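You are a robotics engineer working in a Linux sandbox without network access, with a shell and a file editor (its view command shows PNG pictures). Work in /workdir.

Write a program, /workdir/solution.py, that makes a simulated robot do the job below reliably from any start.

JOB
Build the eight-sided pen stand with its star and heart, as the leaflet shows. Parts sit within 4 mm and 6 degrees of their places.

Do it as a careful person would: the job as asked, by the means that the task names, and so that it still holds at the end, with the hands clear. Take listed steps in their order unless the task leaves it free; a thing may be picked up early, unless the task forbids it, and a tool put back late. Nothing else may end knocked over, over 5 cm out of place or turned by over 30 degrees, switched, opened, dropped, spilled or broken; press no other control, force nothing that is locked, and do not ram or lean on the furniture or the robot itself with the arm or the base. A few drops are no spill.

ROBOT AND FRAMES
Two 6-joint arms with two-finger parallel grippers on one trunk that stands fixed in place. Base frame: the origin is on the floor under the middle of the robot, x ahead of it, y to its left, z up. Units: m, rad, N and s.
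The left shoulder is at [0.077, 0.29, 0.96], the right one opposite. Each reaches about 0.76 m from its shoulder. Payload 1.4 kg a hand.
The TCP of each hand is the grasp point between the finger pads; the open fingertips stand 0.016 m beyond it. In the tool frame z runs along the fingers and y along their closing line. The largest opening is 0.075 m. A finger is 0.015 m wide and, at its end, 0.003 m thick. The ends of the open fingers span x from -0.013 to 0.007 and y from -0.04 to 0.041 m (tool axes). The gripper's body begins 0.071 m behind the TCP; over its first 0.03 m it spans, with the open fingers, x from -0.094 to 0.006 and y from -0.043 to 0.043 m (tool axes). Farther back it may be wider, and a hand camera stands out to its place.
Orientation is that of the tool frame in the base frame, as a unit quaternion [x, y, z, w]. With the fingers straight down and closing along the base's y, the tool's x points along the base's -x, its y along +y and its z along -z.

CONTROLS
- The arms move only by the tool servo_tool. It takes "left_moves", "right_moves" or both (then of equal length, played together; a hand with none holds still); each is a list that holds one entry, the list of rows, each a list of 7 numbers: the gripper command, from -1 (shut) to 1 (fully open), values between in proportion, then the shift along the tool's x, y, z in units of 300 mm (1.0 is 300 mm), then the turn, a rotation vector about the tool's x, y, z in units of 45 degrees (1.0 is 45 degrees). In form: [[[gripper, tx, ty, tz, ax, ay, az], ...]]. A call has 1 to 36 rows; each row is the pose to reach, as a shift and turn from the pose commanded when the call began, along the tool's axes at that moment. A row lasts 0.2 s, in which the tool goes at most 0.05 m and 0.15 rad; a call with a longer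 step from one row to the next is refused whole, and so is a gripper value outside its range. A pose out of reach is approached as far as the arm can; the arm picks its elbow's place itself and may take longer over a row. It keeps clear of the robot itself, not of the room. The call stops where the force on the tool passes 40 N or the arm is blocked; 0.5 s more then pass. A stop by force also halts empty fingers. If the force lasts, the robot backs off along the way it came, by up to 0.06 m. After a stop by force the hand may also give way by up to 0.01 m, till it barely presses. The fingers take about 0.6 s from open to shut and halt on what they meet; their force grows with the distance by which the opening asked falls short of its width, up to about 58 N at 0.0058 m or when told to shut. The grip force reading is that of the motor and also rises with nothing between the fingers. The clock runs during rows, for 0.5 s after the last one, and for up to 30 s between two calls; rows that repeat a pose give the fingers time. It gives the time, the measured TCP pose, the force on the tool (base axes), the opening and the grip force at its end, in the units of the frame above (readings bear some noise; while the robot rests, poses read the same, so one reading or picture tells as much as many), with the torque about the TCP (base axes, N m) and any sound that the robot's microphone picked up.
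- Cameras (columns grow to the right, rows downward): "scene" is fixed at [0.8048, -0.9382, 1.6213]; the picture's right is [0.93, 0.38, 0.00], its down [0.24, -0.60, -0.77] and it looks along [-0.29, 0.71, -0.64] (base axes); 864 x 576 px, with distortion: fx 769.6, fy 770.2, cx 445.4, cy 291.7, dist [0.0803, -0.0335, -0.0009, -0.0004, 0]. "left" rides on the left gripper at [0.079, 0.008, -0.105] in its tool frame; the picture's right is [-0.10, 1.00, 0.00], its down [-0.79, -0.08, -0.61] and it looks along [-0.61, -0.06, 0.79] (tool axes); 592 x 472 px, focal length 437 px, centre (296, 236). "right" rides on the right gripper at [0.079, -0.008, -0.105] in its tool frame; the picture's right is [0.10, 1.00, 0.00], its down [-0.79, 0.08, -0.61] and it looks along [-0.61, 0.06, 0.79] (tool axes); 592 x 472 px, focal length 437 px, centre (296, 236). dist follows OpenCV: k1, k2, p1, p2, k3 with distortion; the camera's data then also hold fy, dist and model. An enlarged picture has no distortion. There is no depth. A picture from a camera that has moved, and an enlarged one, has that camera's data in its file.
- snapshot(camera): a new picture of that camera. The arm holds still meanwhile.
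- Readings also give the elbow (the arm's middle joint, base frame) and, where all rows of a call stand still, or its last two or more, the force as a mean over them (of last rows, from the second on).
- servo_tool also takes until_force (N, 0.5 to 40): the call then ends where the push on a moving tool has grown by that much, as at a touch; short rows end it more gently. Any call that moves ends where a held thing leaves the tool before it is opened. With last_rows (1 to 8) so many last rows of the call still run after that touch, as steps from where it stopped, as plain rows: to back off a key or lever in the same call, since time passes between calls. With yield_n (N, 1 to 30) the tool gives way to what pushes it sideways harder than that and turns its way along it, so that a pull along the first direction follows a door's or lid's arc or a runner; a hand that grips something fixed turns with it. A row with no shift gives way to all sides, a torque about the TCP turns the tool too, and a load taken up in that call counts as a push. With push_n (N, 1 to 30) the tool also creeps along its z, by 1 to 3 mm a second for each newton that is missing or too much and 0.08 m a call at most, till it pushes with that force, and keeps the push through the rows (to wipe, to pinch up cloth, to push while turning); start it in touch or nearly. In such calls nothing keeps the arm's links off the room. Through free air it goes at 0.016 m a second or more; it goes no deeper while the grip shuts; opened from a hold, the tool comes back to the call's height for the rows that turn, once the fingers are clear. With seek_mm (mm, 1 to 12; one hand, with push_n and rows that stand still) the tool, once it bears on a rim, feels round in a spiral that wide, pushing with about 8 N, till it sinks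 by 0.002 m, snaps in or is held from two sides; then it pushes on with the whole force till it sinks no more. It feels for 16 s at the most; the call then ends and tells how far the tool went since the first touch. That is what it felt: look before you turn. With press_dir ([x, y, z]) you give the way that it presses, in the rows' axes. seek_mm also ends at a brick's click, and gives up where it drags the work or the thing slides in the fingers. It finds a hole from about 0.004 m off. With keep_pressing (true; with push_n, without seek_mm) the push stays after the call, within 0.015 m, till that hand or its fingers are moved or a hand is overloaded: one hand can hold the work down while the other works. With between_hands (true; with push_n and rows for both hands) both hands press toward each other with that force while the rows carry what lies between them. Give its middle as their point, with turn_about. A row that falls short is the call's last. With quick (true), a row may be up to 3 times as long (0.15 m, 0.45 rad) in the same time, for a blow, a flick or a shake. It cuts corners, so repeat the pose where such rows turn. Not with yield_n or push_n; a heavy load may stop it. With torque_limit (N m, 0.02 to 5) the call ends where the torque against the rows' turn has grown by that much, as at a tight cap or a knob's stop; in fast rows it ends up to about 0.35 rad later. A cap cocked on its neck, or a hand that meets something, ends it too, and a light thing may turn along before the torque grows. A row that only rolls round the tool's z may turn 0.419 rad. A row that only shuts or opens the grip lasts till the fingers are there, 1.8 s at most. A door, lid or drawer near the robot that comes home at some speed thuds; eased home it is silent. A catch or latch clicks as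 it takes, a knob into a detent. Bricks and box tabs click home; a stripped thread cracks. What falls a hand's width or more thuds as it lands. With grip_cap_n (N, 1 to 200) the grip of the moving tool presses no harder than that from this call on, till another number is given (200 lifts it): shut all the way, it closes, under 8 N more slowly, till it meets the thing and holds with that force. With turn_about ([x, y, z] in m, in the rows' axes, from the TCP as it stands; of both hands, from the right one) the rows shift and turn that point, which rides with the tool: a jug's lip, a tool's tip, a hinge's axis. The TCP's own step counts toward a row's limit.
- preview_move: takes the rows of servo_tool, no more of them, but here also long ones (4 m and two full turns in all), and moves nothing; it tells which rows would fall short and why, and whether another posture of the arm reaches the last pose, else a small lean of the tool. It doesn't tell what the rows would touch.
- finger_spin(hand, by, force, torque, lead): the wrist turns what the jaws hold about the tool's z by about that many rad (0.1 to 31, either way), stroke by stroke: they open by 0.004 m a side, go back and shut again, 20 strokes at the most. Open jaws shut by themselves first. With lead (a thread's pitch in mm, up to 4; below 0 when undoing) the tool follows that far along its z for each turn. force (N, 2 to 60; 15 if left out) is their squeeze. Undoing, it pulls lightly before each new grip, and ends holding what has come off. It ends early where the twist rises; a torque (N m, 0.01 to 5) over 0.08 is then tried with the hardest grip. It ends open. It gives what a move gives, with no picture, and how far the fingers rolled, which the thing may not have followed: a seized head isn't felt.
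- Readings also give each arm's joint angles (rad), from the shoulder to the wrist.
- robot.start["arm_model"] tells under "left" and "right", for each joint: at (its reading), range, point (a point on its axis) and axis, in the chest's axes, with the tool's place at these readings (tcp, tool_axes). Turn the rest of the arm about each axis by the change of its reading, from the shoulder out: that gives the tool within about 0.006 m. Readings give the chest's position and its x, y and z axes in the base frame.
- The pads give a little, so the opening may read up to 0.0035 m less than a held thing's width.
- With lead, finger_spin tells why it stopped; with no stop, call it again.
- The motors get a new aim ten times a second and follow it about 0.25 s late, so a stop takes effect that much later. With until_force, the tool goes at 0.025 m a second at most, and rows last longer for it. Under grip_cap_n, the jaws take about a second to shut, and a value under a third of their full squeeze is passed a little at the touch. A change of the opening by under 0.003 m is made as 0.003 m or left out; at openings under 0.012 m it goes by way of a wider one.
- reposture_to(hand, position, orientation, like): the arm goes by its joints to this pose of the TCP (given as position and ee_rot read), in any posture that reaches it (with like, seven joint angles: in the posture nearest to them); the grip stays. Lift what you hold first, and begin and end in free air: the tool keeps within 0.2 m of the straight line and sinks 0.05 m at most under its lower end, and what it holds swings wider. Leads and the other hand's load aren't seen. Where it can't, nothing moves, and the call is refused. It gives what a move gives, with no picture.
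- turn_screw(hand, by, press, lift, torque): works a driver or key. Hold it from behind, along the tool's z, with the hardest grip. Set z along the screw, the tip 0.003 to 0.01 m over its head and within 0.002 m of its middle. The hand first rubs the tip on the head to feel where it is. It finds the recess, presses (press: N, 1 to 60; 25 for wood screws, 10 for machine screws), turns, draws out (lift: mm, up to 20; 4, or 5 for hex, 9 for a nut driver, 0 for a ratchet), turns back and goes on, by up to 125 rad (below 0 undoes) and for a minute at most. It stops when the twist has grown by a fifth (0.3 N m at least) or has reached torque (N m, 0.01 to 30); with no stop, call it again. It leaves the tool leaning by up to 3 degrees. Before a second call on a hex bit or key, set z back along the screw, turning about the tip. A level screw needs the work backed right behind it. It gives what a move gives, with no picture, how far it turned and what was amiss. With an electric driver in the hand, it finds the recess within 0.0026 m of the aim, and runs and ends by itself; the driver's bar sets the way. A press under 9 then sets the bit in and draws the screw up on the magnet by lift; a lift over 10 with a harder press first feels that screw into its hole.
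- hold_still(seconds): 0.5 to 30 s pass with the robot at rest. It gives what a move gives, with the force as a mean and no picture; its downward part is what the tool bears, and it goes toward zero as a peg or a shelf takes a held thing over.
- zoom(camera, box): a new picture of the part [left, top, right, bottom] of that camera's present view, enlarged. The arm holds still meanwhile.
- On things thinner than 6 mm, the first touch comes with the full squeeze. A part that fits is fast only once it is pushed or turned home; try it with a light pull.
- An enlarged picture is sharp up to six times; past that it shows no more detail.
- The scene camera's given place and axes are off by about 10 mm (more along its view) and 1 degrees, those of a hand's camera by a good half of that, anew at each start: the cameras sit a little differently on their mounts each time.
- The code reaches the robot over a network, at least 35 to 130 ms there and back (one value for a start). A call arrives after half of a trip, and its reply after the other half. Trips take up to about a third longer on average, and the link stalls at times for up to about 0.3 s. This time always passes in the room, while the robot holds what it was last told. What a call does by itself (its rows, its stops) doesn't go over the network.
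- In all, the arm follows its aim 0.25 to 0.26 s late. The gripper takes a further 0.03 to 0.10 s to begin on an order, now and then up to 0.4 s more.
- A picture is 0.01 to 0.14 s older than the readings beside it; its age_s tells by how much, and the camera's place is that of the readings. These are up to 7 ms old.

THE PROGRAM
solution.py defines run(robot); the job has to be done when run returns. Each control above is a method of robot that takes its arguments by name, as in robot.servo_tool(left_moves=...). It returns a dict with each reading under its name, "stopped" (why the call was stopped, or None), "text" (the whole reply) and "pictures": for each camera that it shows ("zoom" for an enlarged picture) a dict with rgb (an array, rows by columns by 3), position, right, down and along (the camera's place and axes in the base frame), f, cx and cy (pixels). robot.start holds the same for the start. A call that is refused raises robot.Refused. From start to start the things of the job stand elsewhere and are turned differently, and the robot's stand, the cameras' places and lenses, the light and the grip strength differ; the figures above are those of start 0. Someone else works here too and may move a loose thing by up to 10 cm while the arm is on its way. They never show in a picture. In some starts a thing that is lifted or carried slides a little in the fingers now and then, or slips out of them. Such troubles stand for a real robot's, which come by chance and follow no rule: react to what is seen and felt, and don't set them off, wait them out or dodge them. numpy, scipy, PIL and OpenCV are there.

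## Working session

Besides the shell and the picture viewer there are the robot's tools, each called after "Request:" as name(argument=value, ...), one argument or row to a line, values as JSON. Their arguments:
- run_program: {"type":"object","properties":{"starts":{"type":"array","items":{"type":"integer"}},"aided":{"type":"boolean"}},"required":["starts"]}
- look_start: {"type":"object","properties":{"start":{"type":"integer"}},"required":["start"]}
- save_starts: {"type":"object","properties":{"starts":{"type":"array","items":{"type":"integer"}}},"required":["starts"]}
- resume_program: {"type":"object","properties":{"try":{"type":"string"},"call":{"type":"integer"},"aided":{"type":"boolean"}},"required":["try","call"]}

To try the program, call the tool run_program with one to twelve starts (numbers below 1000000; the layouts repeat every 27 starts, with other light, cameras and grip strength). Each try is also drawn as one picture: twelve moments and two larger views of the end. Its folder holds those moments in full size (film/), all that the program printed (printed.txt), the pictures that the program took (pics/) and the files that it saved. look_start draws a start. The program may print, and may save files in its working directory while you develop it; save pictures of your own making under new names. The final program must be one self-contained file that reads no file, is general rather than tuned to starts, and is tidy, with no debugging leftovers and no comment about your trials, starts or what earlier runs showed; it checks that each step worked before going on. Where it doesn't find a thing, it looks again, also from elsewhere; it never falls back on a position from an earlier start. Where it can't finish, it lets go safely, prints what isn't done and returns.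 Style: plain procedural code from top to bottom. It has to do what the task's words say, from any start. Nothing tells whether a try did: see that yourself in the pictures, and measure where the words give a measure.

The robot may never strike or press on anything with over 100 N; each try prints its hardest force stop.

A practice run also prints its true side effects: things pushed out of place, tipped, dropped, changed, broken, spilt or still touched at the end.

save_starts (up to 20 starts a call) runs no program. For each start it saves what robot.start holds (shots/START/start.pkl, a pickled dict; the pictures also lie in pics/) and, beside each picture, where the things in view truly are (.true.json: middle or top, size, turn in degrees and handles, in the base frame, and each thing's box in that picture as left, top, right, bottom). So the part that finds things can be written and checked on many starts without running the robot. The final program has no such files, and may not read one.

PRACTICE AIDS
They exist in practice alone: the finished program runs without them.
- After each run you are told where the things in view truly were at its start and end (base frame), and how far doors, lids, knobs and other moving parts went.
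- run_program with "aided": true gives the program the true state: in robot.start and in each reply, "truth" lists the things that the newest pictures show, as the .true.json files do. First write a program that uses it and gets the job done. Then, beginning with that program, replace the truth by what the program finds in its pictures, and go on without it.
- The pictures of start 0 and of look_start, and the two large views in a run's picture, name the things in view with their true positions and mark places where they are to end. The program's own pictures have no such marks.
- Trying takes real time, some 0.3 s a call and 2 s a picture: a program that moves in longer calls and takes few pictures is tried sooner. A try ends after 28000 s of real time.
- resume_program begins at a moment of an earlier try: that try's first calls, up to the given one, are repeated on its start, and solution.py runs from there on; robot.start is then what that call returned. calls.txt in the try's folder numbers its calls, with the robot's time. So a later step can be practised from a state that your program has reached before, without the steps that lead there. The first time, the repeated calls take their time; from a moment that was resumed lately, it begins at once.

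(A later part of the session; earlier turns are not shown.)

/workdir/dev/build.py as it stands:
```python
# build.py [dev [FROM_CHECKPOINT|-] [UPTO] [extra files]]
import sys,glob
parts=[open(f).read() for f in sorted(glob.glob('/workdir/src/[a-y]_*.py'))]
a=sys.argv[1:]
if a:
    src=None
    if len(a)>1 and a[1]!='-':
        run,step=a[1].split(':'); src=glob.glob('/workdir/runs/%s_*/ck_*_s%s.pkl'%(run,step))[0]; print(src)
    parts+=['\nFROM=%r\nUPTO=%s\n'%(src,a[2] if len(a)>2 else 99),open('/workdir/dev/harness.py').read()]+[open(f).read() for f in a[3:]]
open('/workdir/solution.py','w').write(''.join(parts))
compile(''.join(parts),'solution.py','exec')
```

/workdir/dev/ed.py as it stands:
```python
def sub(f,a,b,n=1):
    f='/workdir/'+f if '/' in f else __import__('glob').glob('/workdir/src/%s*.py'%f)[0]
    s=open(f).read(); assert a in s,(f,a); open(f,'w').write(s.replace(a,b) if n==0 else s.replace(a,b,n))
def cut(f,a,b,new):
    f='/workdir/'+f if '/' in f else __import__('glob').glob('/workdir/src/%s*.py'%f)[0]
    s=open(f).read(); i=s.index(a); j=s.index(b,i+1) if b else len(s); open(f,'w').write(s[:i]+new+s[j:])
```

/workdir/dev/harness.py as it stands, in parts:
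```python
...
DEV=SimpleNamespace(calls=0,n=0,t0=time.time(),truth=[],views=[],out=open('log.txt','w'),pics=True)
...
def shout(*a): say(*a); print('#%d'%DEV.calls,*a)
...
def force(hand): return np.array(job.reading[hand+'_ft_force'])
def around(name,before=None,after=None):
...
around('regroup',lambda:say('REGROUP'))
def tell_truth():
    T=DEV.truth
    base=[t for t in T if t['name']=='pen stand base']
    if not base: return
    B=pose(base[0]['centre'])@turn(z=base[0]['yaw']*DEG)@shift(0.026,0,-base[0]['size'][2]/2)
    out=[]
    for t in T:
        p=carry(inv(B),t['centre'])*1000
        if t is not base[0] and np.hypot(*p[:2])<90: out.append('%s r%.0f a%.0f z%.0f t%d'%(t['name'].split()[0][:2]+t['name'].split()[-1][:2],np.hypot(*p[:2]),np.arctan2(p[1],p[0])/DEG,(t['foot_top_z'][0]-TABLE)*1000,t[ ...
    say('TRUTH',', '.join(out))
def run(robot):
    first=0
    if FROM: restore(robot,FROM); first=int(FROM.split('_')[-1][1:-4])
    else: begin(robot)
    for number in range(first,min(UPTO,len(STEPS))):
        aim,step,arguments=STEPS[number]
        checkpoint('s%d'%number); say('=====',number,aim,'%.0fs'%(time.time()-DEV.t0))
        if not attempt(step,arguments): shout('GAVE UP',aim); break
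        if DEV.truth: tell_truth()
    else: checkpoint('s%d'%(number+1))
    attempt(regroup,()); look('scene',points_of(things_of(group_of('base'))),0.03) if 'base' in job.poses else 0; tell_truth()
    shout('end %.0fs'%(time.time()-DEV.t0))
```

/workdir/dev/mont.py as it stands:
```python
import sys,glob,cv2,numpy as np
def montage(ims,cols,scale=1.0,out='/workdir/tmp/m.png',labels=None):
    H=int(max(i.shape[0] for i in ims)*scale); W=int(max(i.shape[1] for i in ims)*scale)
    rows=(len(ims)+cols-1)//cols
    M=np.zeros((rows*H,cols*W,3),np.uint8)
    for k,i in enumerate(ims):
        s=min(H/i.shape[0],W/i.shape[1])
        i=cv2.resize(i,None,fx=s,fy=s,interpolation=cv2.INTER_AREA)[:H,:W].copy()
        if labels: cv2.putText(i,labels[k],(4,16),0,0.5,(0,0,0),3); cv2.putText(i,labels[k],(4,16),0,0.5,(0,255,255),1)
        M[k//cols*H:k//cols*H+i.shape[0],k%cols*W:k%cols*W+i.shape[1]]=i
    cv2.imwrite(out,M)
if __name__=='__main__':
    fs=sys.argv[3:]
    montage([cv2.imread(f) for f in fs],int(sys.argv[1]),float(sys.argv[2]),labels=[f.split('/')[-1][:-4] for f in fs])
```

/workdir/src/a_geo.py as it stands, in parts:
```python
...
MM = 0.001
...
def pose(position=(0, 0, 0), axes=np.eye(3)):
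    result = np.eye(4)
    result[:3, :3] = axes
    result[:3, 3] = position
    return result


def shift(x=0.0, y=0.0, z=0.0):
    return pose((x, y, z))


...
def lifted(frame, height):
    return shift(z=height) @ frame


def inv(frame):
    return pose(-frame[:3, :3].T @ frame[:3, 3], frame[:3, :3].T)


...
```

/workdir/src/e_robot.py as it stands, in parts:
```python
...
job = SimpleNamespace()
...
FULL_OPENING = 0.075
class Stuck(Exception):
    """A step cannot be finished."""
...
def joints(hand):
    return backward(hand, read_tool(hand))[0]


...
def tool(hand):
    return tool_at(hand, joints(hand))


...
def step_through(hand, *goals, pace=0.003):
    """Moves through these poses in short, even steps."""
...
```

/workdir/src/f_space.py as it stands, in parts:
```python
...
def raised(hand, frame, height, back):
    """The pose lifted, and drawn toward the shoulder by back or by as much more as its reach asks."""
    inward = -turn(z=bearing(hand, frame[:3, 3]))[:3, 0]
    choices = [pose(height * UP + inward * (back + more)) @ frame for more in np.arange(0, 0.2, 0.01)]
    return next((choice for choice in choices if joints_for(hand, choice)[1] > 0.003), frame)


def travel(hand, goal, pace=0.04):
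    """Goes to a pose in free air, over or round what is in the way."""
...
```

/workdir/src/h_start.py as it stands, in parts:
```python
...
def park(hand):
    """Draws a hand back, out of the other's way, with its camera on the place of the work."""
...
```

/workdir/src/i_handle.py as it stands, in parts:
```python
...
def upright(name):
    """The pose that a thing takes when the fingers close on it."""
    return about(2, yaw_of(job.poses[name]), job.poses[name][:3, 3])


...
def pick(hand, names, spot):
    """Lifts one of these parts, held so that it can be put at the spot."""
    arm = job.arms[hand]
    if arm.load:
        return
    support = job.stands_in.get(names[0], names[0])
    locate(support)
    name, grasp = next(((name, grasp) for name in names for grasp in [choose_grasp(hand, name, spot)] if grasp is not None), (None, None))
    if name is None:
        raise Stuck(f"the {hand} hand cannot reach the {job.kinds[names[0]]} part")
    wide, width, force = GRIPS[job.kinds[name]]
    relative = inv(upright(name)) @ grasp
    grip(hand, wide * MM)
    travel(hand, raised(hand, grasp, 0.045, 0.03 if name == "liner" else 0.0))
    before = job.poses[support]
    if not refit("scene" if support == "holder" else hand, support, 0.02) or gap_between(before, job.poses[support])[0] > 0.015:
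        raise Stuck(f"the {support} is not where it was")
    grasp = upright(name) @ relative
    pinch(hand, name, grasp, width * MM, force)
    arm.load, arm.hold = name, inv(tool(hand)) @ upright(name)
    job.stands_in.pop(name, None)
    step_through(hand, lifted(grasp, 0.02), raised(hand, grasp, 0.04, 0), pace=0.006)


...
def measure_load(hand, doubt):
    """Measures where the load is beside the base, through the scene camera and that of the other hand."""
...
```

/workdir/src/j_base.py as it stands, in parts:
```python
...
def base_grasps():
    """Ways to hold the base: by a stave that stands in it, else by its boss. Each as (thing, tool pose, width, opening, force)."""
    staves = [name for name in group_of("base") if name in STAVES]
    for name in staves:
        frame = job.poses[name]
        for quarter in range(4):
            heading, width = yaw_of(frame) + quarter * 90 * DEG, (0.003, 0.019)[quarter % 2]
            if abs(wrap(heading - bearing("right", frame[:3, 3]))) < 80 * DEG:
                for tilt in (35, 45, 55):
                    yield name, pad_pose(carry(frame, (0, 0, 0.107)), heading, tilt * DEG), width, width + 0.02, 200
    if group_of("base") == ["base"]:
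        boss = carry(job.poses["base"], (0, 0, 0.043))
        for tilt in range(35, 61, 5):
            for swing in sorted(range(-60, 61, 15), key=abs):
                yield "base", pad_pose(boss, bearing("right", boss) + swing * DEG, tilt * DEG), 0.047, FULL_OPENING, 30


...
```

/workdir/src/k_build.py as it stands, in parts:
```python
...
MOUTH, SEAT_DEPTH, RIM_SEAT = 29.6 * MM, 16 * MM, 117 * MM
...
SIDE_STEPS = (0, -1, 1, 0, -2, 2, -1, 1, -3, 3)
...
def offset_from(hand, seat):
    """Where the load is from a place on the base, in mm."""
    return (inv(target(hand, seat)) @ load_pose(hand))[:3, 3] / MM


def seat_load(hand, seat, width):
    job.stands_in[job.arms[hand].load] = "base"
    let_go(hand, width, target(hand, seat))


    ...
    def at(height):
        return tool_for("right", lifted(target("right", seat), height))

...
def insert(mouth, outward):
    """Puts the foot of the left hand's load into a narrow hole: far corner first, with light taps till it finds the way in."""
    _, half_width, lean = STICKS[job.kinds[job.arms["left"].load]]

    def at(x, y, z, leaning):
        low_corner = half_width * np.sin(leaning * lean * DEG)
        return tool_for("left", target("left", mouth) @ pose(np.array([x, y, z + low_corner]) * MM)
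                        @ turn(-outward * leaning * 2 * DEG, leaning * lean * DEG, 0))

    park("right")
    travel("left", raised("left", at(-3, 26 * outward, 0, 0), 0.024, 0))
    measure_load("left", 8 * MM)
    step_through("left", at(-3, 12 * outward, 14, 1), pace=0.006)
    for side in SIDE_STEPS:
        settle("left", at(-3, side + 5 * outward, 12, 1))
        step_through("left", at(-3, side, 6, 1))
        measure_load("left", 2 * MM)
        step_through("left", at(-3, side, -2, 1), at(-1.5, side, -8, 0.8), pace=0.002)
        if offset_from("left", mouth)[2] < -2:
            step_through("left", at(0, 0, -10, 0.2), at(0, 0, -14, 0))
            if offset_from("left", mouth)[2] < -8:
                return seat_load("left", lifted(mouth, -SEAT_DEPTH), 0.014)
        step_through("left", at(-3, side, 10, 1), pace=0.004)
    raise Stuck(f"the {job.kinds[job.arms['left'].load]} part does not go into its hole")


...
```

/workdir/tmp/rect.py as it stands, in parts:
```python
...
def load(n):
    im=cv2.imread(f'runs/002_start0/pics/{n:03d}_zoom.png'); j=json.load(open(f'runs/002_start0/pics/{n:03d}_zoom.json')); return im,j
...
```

```bash
cd /workdir && cat runs/018_start3/log.txt | cut -c1-170; ls runs/018_start3
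```

```text
#0 ===== 0 the parts are found 0s
#4   refit scene holder True 0.88 (8.9 -2.9 5.6 | 1.1 -0.2 0.8)
#4   find holder True
#7   refit scene liner True 0.80 (-0.6 -0.6 -0.0 | 0.0 0.0 -0.3)
#7   find liner True
#9   refit scene base True 0.80 (0.2 -2.7 -0.0 | -0.0 0.0 -3.5)
#9   find base True
#11   refit scene rim True 0.96 (-0.3 -0.9 -0.0 | -0.0 0.0 3.6)
#11   find rim True
#14   sight True 0.79
#16   sight True 0.82
#18   sight True 0.86
#20   sight True 0.82
#22   sight True 0.86
#24   sight True 0.85
#27   sight True 0.86
#29   sight True 0.88
#31   sight True 0.81
#33   sight True 0.75
#34 TRUTH 
#34 ===== 1 the base is in reach 36s
#35   refit scene base True 0.80 (-0.0 -0.0 -0.0 | -0.0 0.0 -0.0)
#36   refit scene base True 0.81 (-0.0 -0.0 -0.0 | -0.0 0.0 -0.0)
#37   refit scene liner True 0.90 (-0.0 -0.1 -0.0 | 0.0 0.0 -0.4)
#38   refit scene rim True 0.94 (0.0 0.0 -0.0 | -0.0 0.0 -0.1)
#38 SLIDE base 12
#41   refit scene base True 0.84 (-0.0 -0.0 -0.0 | -0.0 0.0 0.0)
#45   pinch base  tilt 35 off 0 width 0.0479 (-2.7 -1.5 0.1 | 0.2 -0.6 0.3)
#48   slid (-0.0 0.0 0.0 | -0.0 0.0 -0.0)
#50   refit scene base True 0.78 (3.2 -3.5 -0.0 | 0.0 0.0 -11.3)
#51   refit scene liner True 0.91 (-0.0 -0.0 -0.0 | 0.0 0.0 -0.8)
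#52   refit scene rim True 0.95 (-0.0 -0.0 -0.0 | -0.0 0.0 0.0)
#52 SLIDE base 5
#55   refit scene base True 0.75 (0.0 0.0 -0.0 | 0.0 0.0 -0.0)
#58   pinch base  tilt 35 off -0 width 0.0468 (-2.5 -0.2 0.1 | 0.1 -0.7 0.0)
#61   slid (0.0 0.0 0.0 | 0.0 0.0 -0.0)
#63   refit scene base True 0.89 (0.3 -0.9 -0.0 | 0.0 0.0 -1.8)
#63 TRUTH 
#63 ===== 2 the liner is on 75s
#64   refit scene liner True 0.98 (0.4 -0.1 -0.0 | 0.0 -0.0 -6.4)
#67   refit right liner True 0.71 (1.3 1.5 0.0 | -0.0 -0.0 0.3)
#71   pinch liner  tilt 45 off 0 width 0.0552 (4.7 1.1 4.0 | -0.3 0.1 -0.2)
#75   measure  [90.2 71.1 95.7] change (-1.4 0.2 -0.0 | -0.0 -0.0 -0.2) base (0.0 0.0 - at (-1.6 -0.1 41.5 | -0.0 0.0 -0.1)
#79   measure  [87.  70.2 94. ] change (-0.8 0.7 0.3 | 0.1 0.0 -0.0) base (0.0 0.0 - at (-1.6 0.1 20.4 | -0.1 0.4 0.1)
#79     offset [-1.6  0.1 20.4] F [-1.4 -0.3 -0.8]
#82   measure  [87.5 77.6 82.9] change (0.2 0.9 0.6 | 0.1 -0.1 -0.0) base (0.0 -0.0  at (0.5 -0.1 -0.2 | 0.0 -0.0 -0.2)
#82     offset [ 0.5 -0.1 -0.2] F [-1.6 -1.1  4.6]
#85 TRUTH cali r0 a73 z30 t0
#85 ===== 3 stave 1 is in 108s
#86   refit scene base True 0.90 (0.0 0.0 -0.0 | -0.0 0.0 -0.0)
#87   refit scene holder True 0.88 (0.0 -0.0 0.0 | 0.0 -0.0 -0.0)
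#90   refit scene holder True 0.88 (-0.0 0.0 0.0 | 0.0 0.0 0.0)
#94   pinch stave 1  tilt 35 off -10 width 0.0029 (4.4 -0.5 3.5 | -0.1 0.3 0.0)
#98   measure  [89.6 91.5 77.8] change (0.9 -3.8 -0.2 | -0.3 -0.0 -0.1) base (0.0 0.0 - at (-2.2 21.7 19.1 | -0.3 0.1 -0.1)
#104   measure  [87.6 92.  87.2] change (-0.4 1.8 -0.0 | 0.0 -0.1 -0.0) base (-0.0 0.0  at (-1.8 0.7 4.7 | -2.0 4.9 -0.1)
#105     offset [ 0.1 -1.  -3.1] F [ 3.8 -1.4 -0.1]
#106     offset [  1.1  -1.2 -13.9] F [ 3.5 -1.8 -0.4]
#108 TRUTH cali r0 a73 z30 t0, plst r30 a-1 z14 t0
#108 ===== 4 stave 2 is in 145s
#109   refit scene base True 0.90 (0.0 -0.0 -0.0 | -0.0 0.0 0.0)
#110   refit scene holder True 0.93 (-0.2 0.1 -0.0 | -0.0 0.0 -0.0)
#113   refit scene holder True 0.87 (0.0 -0.0 -0.0 | -0.0 0.0 -0.0)
#116   pinch stave 2  tilt 35 off -16 width 0.0031 (2.3 -1.3 1.9 | -0.0 0.2 0.0)
#120   measure  [88.2 93.3 96.1] change (-2.3 -3.0 -2.1 | -0.0 0.3 -0.6) base (-0.0 0.0  at (-3.8 -29.7 20.7 | -0.0 0.1 -0.6)
#126   measure  [84.7 88.5 93.5] change (0.5 -1.6 -0.0 | -0.0 -0.1 -0.0) base (-0.0 0.0  at (-1.7 -0.4 6.4 | 2.0 4.8 0.3)
#127     offset [-0.1  1.2 -7.7] F [ 3.1 -2.5 -0.9]
#128     offset [  0.7   0.6 -13.3] F [ 2.3 -3.2 -0.2]
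#130 TRUTH cali r0 a73 z30 t0, plst r31 a-2 z14 t0, plst r32 a-180 z14 t0
#130 ===== 5 stave 3 is in 184s
#131   refit scene base True 0.93 (0.0 -0.0 -0.0 | -0.0 0.0 -0.0)
#134   refit scene rim True 0.97 (0.0 0.0 -0.0 | -0.0 0.0 -0.0)
#134 SLIDE stave 2 23
#137   refit scene base True 0.95 (0.0 0.0 -0.0 | -0.0 0.0 0.0)
#141   pinch stave 2  tilt 35 off -66 width 0.0031 (1.5 0.6 1.2 | -0.1 -0.1 0.1)
#143   refit scene base True 0.91 (-1.4 -0.5 -0.0 | 0.0 0.0 -3.2)
#146   slid (-1.4 -0.5 -0.0 | 0.0 0.0 -3.2)
#149   refit scene base True 0.91 (0.1 0.0 -0.0 | 0.0 -0.0 0.0)
#150   refit scene holder True 0.85 (-0.1 0.0 -0.0 | -0.0 0.0 -0.0)
#153   refit scene holder True 0.85 (-0.0 -0.0 -0.0 | -0.0 0.0 0.0)
#157   pinch stave 4  tilt 35 off -4 width 0.0031 (2.6 -0.1 1.6 | 0.1 0.2 -0.2)
#161   measure  [91.6 90.2 96. ] change (1.4 -3.9 -0.3 | -0.3 0.1 -0.6) base (0.0 -0.0  at (0.6 21.8 25.6 | -0.2 -0.6 -0.5)
#167   measure  [89.8 93.5 93.8] change (-0.8 2.0 -0.0 | -0.0 0.2 0.0) base (0.0 0.0 - at (-2.9 1.3 7.0 | -2.0 5.2 0.0)
#168     offset [-0.2 -1.1 -7.8] F [ 4.3 -1.9  0.1]
#169     offset [  0.1  -0.5 -13.4] F [ 5.7 -3.8  0.7]
#171 TRUTH cali r1 a28 z30 t0, plst r30 a-90 z14 t0, plst r34 a0 z14 t3, plst r31 a180 z14 t0
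#171 ===== 6 stave 4 is in 259s
#172   refit scene base True 0.89 (-0.0 -0.0 -0.0 | -0.0 -0.0 -0.1)
#173   refit scene holder True 0.87 (-0.1 0.1 -0.0 | -0.0 0.0 -0.0)
#176   refit scene holder True 0.82 (0.0 -0.0 -0.0 | -0.0 0.0 -0.0)
#179   pinch stave 7  tilt 35 off -24 width 0.0029 (1.1 -1.1 2.4 | 0.0 -0.1 0.1)
#183   measure  [88.2 91.2 90.6] change (-2.5 -3.6 -1.7 | 0.1 0.2 -0.9) base (0.0 -0.0  at (-4.0 -32.4 23.3 | -0.2 -0.4 -1.1)
#189   measure  [89.1 93.2 89. ] change (0.6 -1.3 0.2 | -0.0 -0.2 -0.0) base (-0.1 0.1  at (-1.1 -2.1 5.6 | 1.9 4.6 0.1)
#190     offset [-0.9 -0.1  0.9] F [ 2.5 -3.5  3. ]
#196   measure  [95.3 94.3 89.5] change (1.7 -1.5 0.3 | -0.0 0.3 -0.0) base (-0.2 -0.1 at (-1.1 -2.7 3.5 | 1.9 5.2 0.4)
#197     offset [ 2.3 -1.1 -0.1] F [ 2.  -2.   1.2]
#201   measure STUCK [94.3 89.5  0. ] change (0.0 0.0 0.0 | 0.0 0.0 0.0) base (0.0 0.0 0 at (-0.8 0.8 7.7 | 2.0 4.7 0.3)
#201 REGROUP
#206   refit scene base False 0.00 (0.0 0.0 0.0 | 0.0 -0.0 0.0)
#208   refit scene base False 0.00 (0.0 0.0 0.0 | 0.0 0.0 0.0)
#208   find base False
#208 REGROUP
#211   refit scene base False 0.00 (0.0 0.0 0.0 | 0.0 -0.0 0.0)
#213   refit scene base False 0.00 (0.0 0.0 0.0 | 0.0 0.0 0.0)
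#213   find base False
#213 REGROUP
#216   refit scene base False 0.00 (0.0 0.0 0.0 | 0.0 -0.0 0.0)
#218   refit scene base False 0.00 (0.0 0.0 0.0 | 0.0 0.0 0.0)
#218   find base False
#218 GAVE UP stave 4 is in
#218 REGROUP
#221 TRUTH cali r0 a-129 z30 t0, plst r30 a-90 z14 t0, plst r34 a0 z14 t3, plst r31 a180 z14 t0
#221 end 373s
calls.txt
ck_0_s0.pkl
ck_108_s4.pkl
ck_130_s5.pkl
ck_171_s6.pkl
ck_34_s1.pkl
ck_63_s2.pkl
ck_85_s3.pkl
film
film.png
log.txt
pics
printed.txt
solution.py
v0075_1_m.jpg
v0075_2_m.jpg
v0079_3_m.jpg
v0079_4_m.jpg
v0082_5_m.jpg
v0082_6_m.jpg
v0098_7_m.jpg
v0098_8_m.jpg
v0104_10_m.jpg
v0104_9_m.jpg
v0120_11_m.jpg
v0120_12_m.jpg
v0126_13_m.jpg
v0126_14_m.jpg
v0161_15_m.jpg
v0161_16_m.jpg
v0167_17_m.jpg
v0167_18_m.jpg
v0183_19_m.jpg
v0183_20_m.jpg
v0189_21_m.jpg
v0189_22_m.jpg
v0196_23_m.jpg
v0196_24_m.jpg
v0201_25_m.jpg
v0201_26_m.jpg
v0206_27_refit.jpg
v0208_28_refit.jpg
v0211_29_refit.jpg
v0213_30_refit.jpg
v0216_31_refit.jpg
v0218_32_refit.jpg
```

```bash
cd /workdir/runs/018_start3 && python3 /workdir/dev/mont.py 3 0.7 v0183_19_m.jpg v0183_20_m.jpg v0196_23_m.jpg v0196_24_m.jpg v0201_26_m.jpg v0206_27_refit.jpg && ls pics | tail -5 && tail -25 calls.txt | cut -c1-150
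```

```text
256_zoom.png
257_zoom.json
257_zoom.png
261_zoom.json
261_zoom.png
197 405.4 s servo_tool
198 407.0 s servo_tool
199 411.8 s servo_tool
200 413.0 s servo_tool
201 413.1 s zoom
202 417.6 s servo_tool
203 420.2 s servo_tool
204 424.6 s servo_tool
205 429.2 s servo_tool
206 429.2 s zoom
207 429.5 s zoom
208 431.5 s zoom
209 436.0 s servo_tool
210 440.4 s servo_tool
211 440.5 s zoom
212 440.7 s zoom
213 442.6 s zoom
214 447.1 s servo_tool
215 451.5 s servo_tool
216 451.6 s zoom
217 451.8 s zoom
218 453.5 s zoom
219 458.0 s servo_tool
220 462.4 s servo_tool
221 462.5 s zoom
```

View /workdir/tmp/m.png

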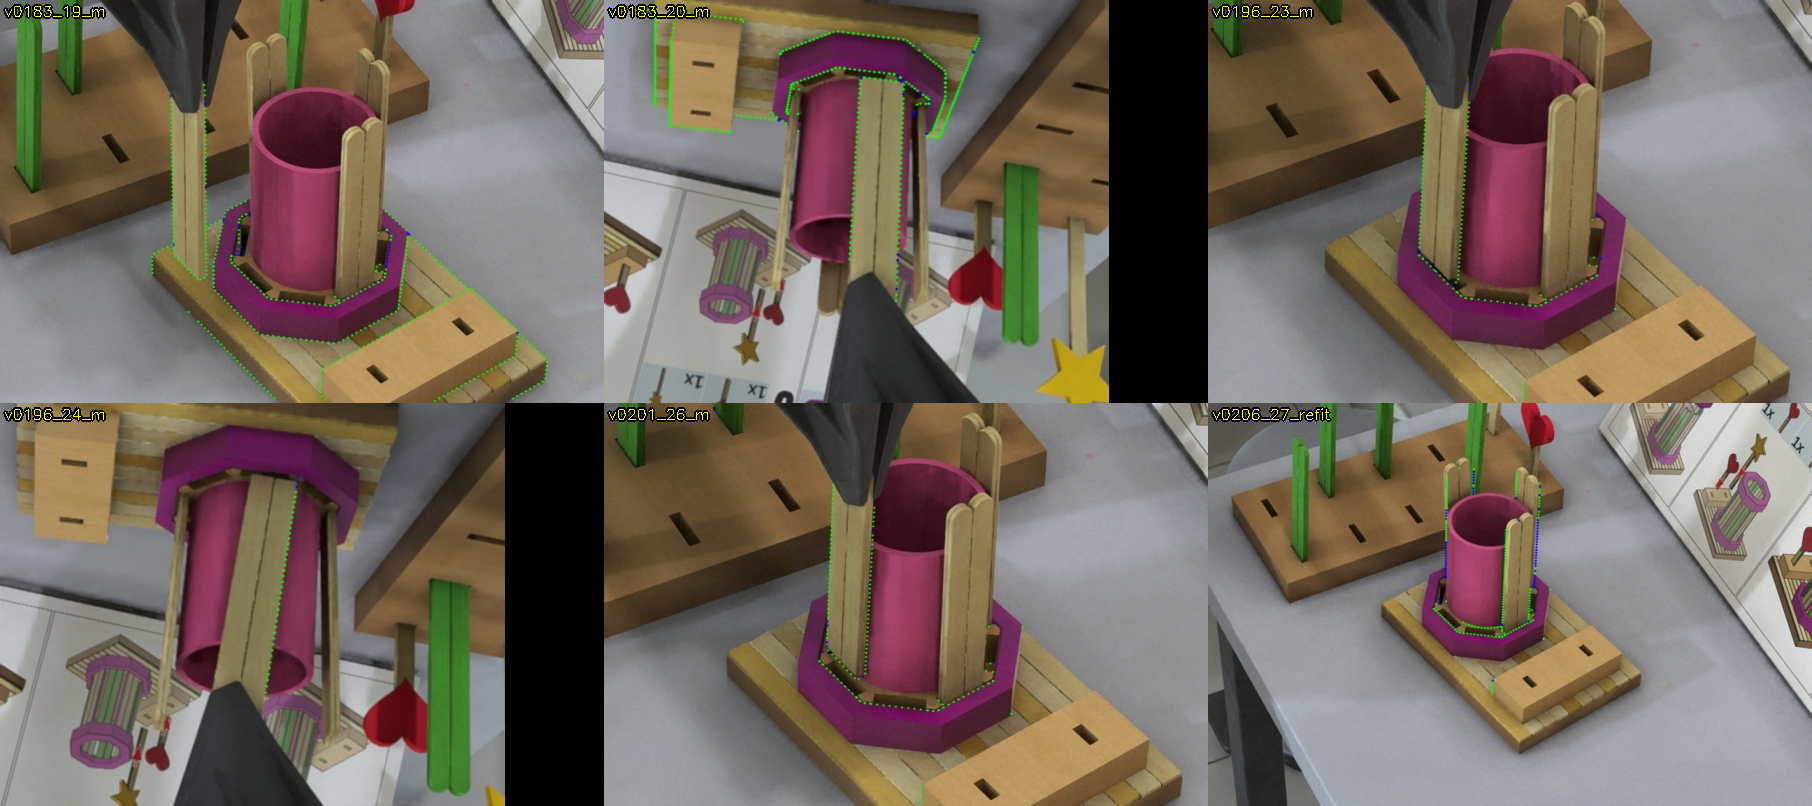

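```bash
cd /workdir && python3 - <<'EOF'
import pickle,numpy as np,glob
for f in sorted(glob.glob('runs/018_start3/ck_*'),key=lambda f:int(f.split('_')[-2]))[1:]:
    R=pickle.load(open(f,'rb'))['poses']['base'][:3,:3]; print(f[-12:],np.abs(R@R.T-np.eye(3)).max())
exec(open('/workdir/dev/ed.py').read())
sub('a_','    return pose(-frame[:3, :3].T @ frame[:3, 3], frame[:3, :3].T)','    return np.linalg.inv(frame)')
sub('j_','0.047, FULL_OPENING, 30','0.047, FULL_OPENING, 200')
sub('i_','''    arm.load, arm.hold = name, inv(tool(hand)) @ upright(name)
''','''    off_centre = (inv(grasp) @ tool(hand))[1, 3]
    arm.load, arm.hold = name, shift(y=off_centre) @ inv(tool(hand)) @ upright(name)
''')
cut('k_','    park("right")\n    travel("left", raised','    raise Stuck(f"the {job.kinds[job.arms[\'left\'].load]} part does not go','''    way = outward or -1
    park("right")
    travel("left", raised("left", at(-3, 22 * outward + 10 * way, 0, 0), 0.026, 0))
    step_through("left", at(-3, 22 * outward, 20, 0))
    measure_load("left", 8 * MM)
    for side in SIDE_STEPS:
        step_through("left", at(-4, side + 8 * way, 12, 1), pace=0.005)
        for _ in range(3):
            step_through("left", at(-4, side + 0.6 * way, 6, 1), pace=0.002)
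            measure_load("left", 2 * MM)
            x, y, _ = offset_from("left", mouth)
            if abs(x + 4) < 2.5 and abs(y - side - 0.4 * way) < 0.8:
                break
        step_through("left", at(-4, side, -2, 1), at(-1.5, side, -8, 0.8), pace=0.002)
        if offset_from("left", mouth)[2] < -2:
            step_through("left", at(0, 0, -10, 0.2), at(0, 0, -14, 0))
            if offset_from("left", mouth)[2] < -8:
                return seat_load("left", lifted(mouth, -SEAT_DEPTH), 0.014)
        step_through("left", at(-3, side, 10, 1), pace=0.004)
''')
sub('dev/harness.py','def tell_truth():','''DEV.log=[]
def _sd(r,b,hand,c,**o):
    a=job.arms[hand]; DEV.log.append(dict(n=DEV.calls,hand=hand,by=[f.name for f in traceback.extract_stack()][-7:-2],aim=a.aim.copy(),sag=a.sag.copy(),sent=a.sent.copy(),q=joints(hand),q0=b,path=np.array(c),F=force(hand),load=a.load))
around('send',lambda hand,c,**o:joints(hand),_sd)
def tell_truth():''')
sub('dev/harness.py',"    shout('end","    pickle.dump(DEV.log,open('log.pkl','wb')); shout('end")
EOF
python3 dev/build.py dev 018:3
```

```text
ck_34_s1.pkl 2.220446049250313e-16
ck_63_s2.pkl 1.2141398997300712e-12
ck_85_s3.pkl 3.27833316049464e-11
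k_108_s4.pkl 8.851455124414542e-10
k_130_s5.pkl 2.3899292322937526e-08
k_171_s6.pkl 3.483441930995923e-05
/workdir/runs/018_start3/ck_85_s3.pkl
```

Request:
resume_program(
  try="018_start3",
  call=85,
  aided=true,
)

```text
start 3: the program ran to its end; ended at 1006 s after 487 calls; force stops 0; side effects: ps rim is still touched; picture: runs/019_start3/film.png
truly, at the start (base frame, m): pen stand base middle [0.534, -0.014, 0.76], turned 27.0 degrees; card liner middle [0.685, -0.081, 0.776], turned 29.0 degrees; eight-sided rim middle [0.618, -0.198, 0.749], turned 109.0 degrees; card star middle [0.459, 0.18, 0.814], turned -44.0 degrees; card heart middle [0.501, 0.137, 0.784], turned -44.0 degrees; plain stave middle [0.33, 0.042, 0.803], turned -44.0 degrees; green stave middle [0.362, 0.075, 0.803], turned -44.0 degrees; plain stave middle [0.401, 0.038, 0.803], turned -44.0 degrees; green stave middle [0.369, 0.005, 0.803], turned -44.0 degrees; plain stave middle [0.432, 0.071, 0.803], turned -44.0 degrees; green stave middle [0.394, 0.109, 0.803], turned -44.0 degrees; plain stave middle [0.426, 0.142, 0.803], turned -44.0 degrees; green stave middle [0.464, 0.104, 0.803], turned -44.0 degrees; stave holder middle [0.411, 0.088, 0.75], turned -44.0 degrees; pen stand leaflet middle [0.739, 0.132, 0.873], turned -49.0 degrees
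truly, at the end (base frame, m): pen stand base middle [0.495, -0.023, 0.76], turned 17.0 degrees; card liner middle [0.52, -0.015, 0.806], turned 5.0 degrees; eight-sided rim middle [0.317, -0.41, 0.989], turned 151.0 degrees; card star middle [0.459, 0.182, 0.814], turned -44.0 degrees; card heart middle [0.5, 0.138, 0.784], turned -44.0 degrees; plain stave middle [0.528, -0.045, 0.811], turned -163.0 degrees; green stave middle [0.534, 0.013, 0.811], turned -29.0 degrees; plain stave middle [0.55, -0.006, 0.811], turned -73.0 degrees; green stave middle [0.547, -0.03, 0.811], turned -118.0 degrees; plain stave middle [0.491, -0.024, 0.811], turned -73.0 degrees; green stave middle [0.506, -0.042, 0.811], turned -29.0 degrees; plain stave middle [0.511, 0.017, 0.811], turned -163.0 degrees; green stave middle [0.492, -0.001, 0.811], turned -118.0 degrees; stave holder middle [0.41, 0.089, 0.75], turned -44.0 degrees
Trouble: the rim is not where it was
Trouble: the rim does not go down on its seat
Trouble: the rim does not go down on its seat
Trouble: the rim does not go down on its seat
#567 GAVE UP the rim is on
#572 end 813s
```

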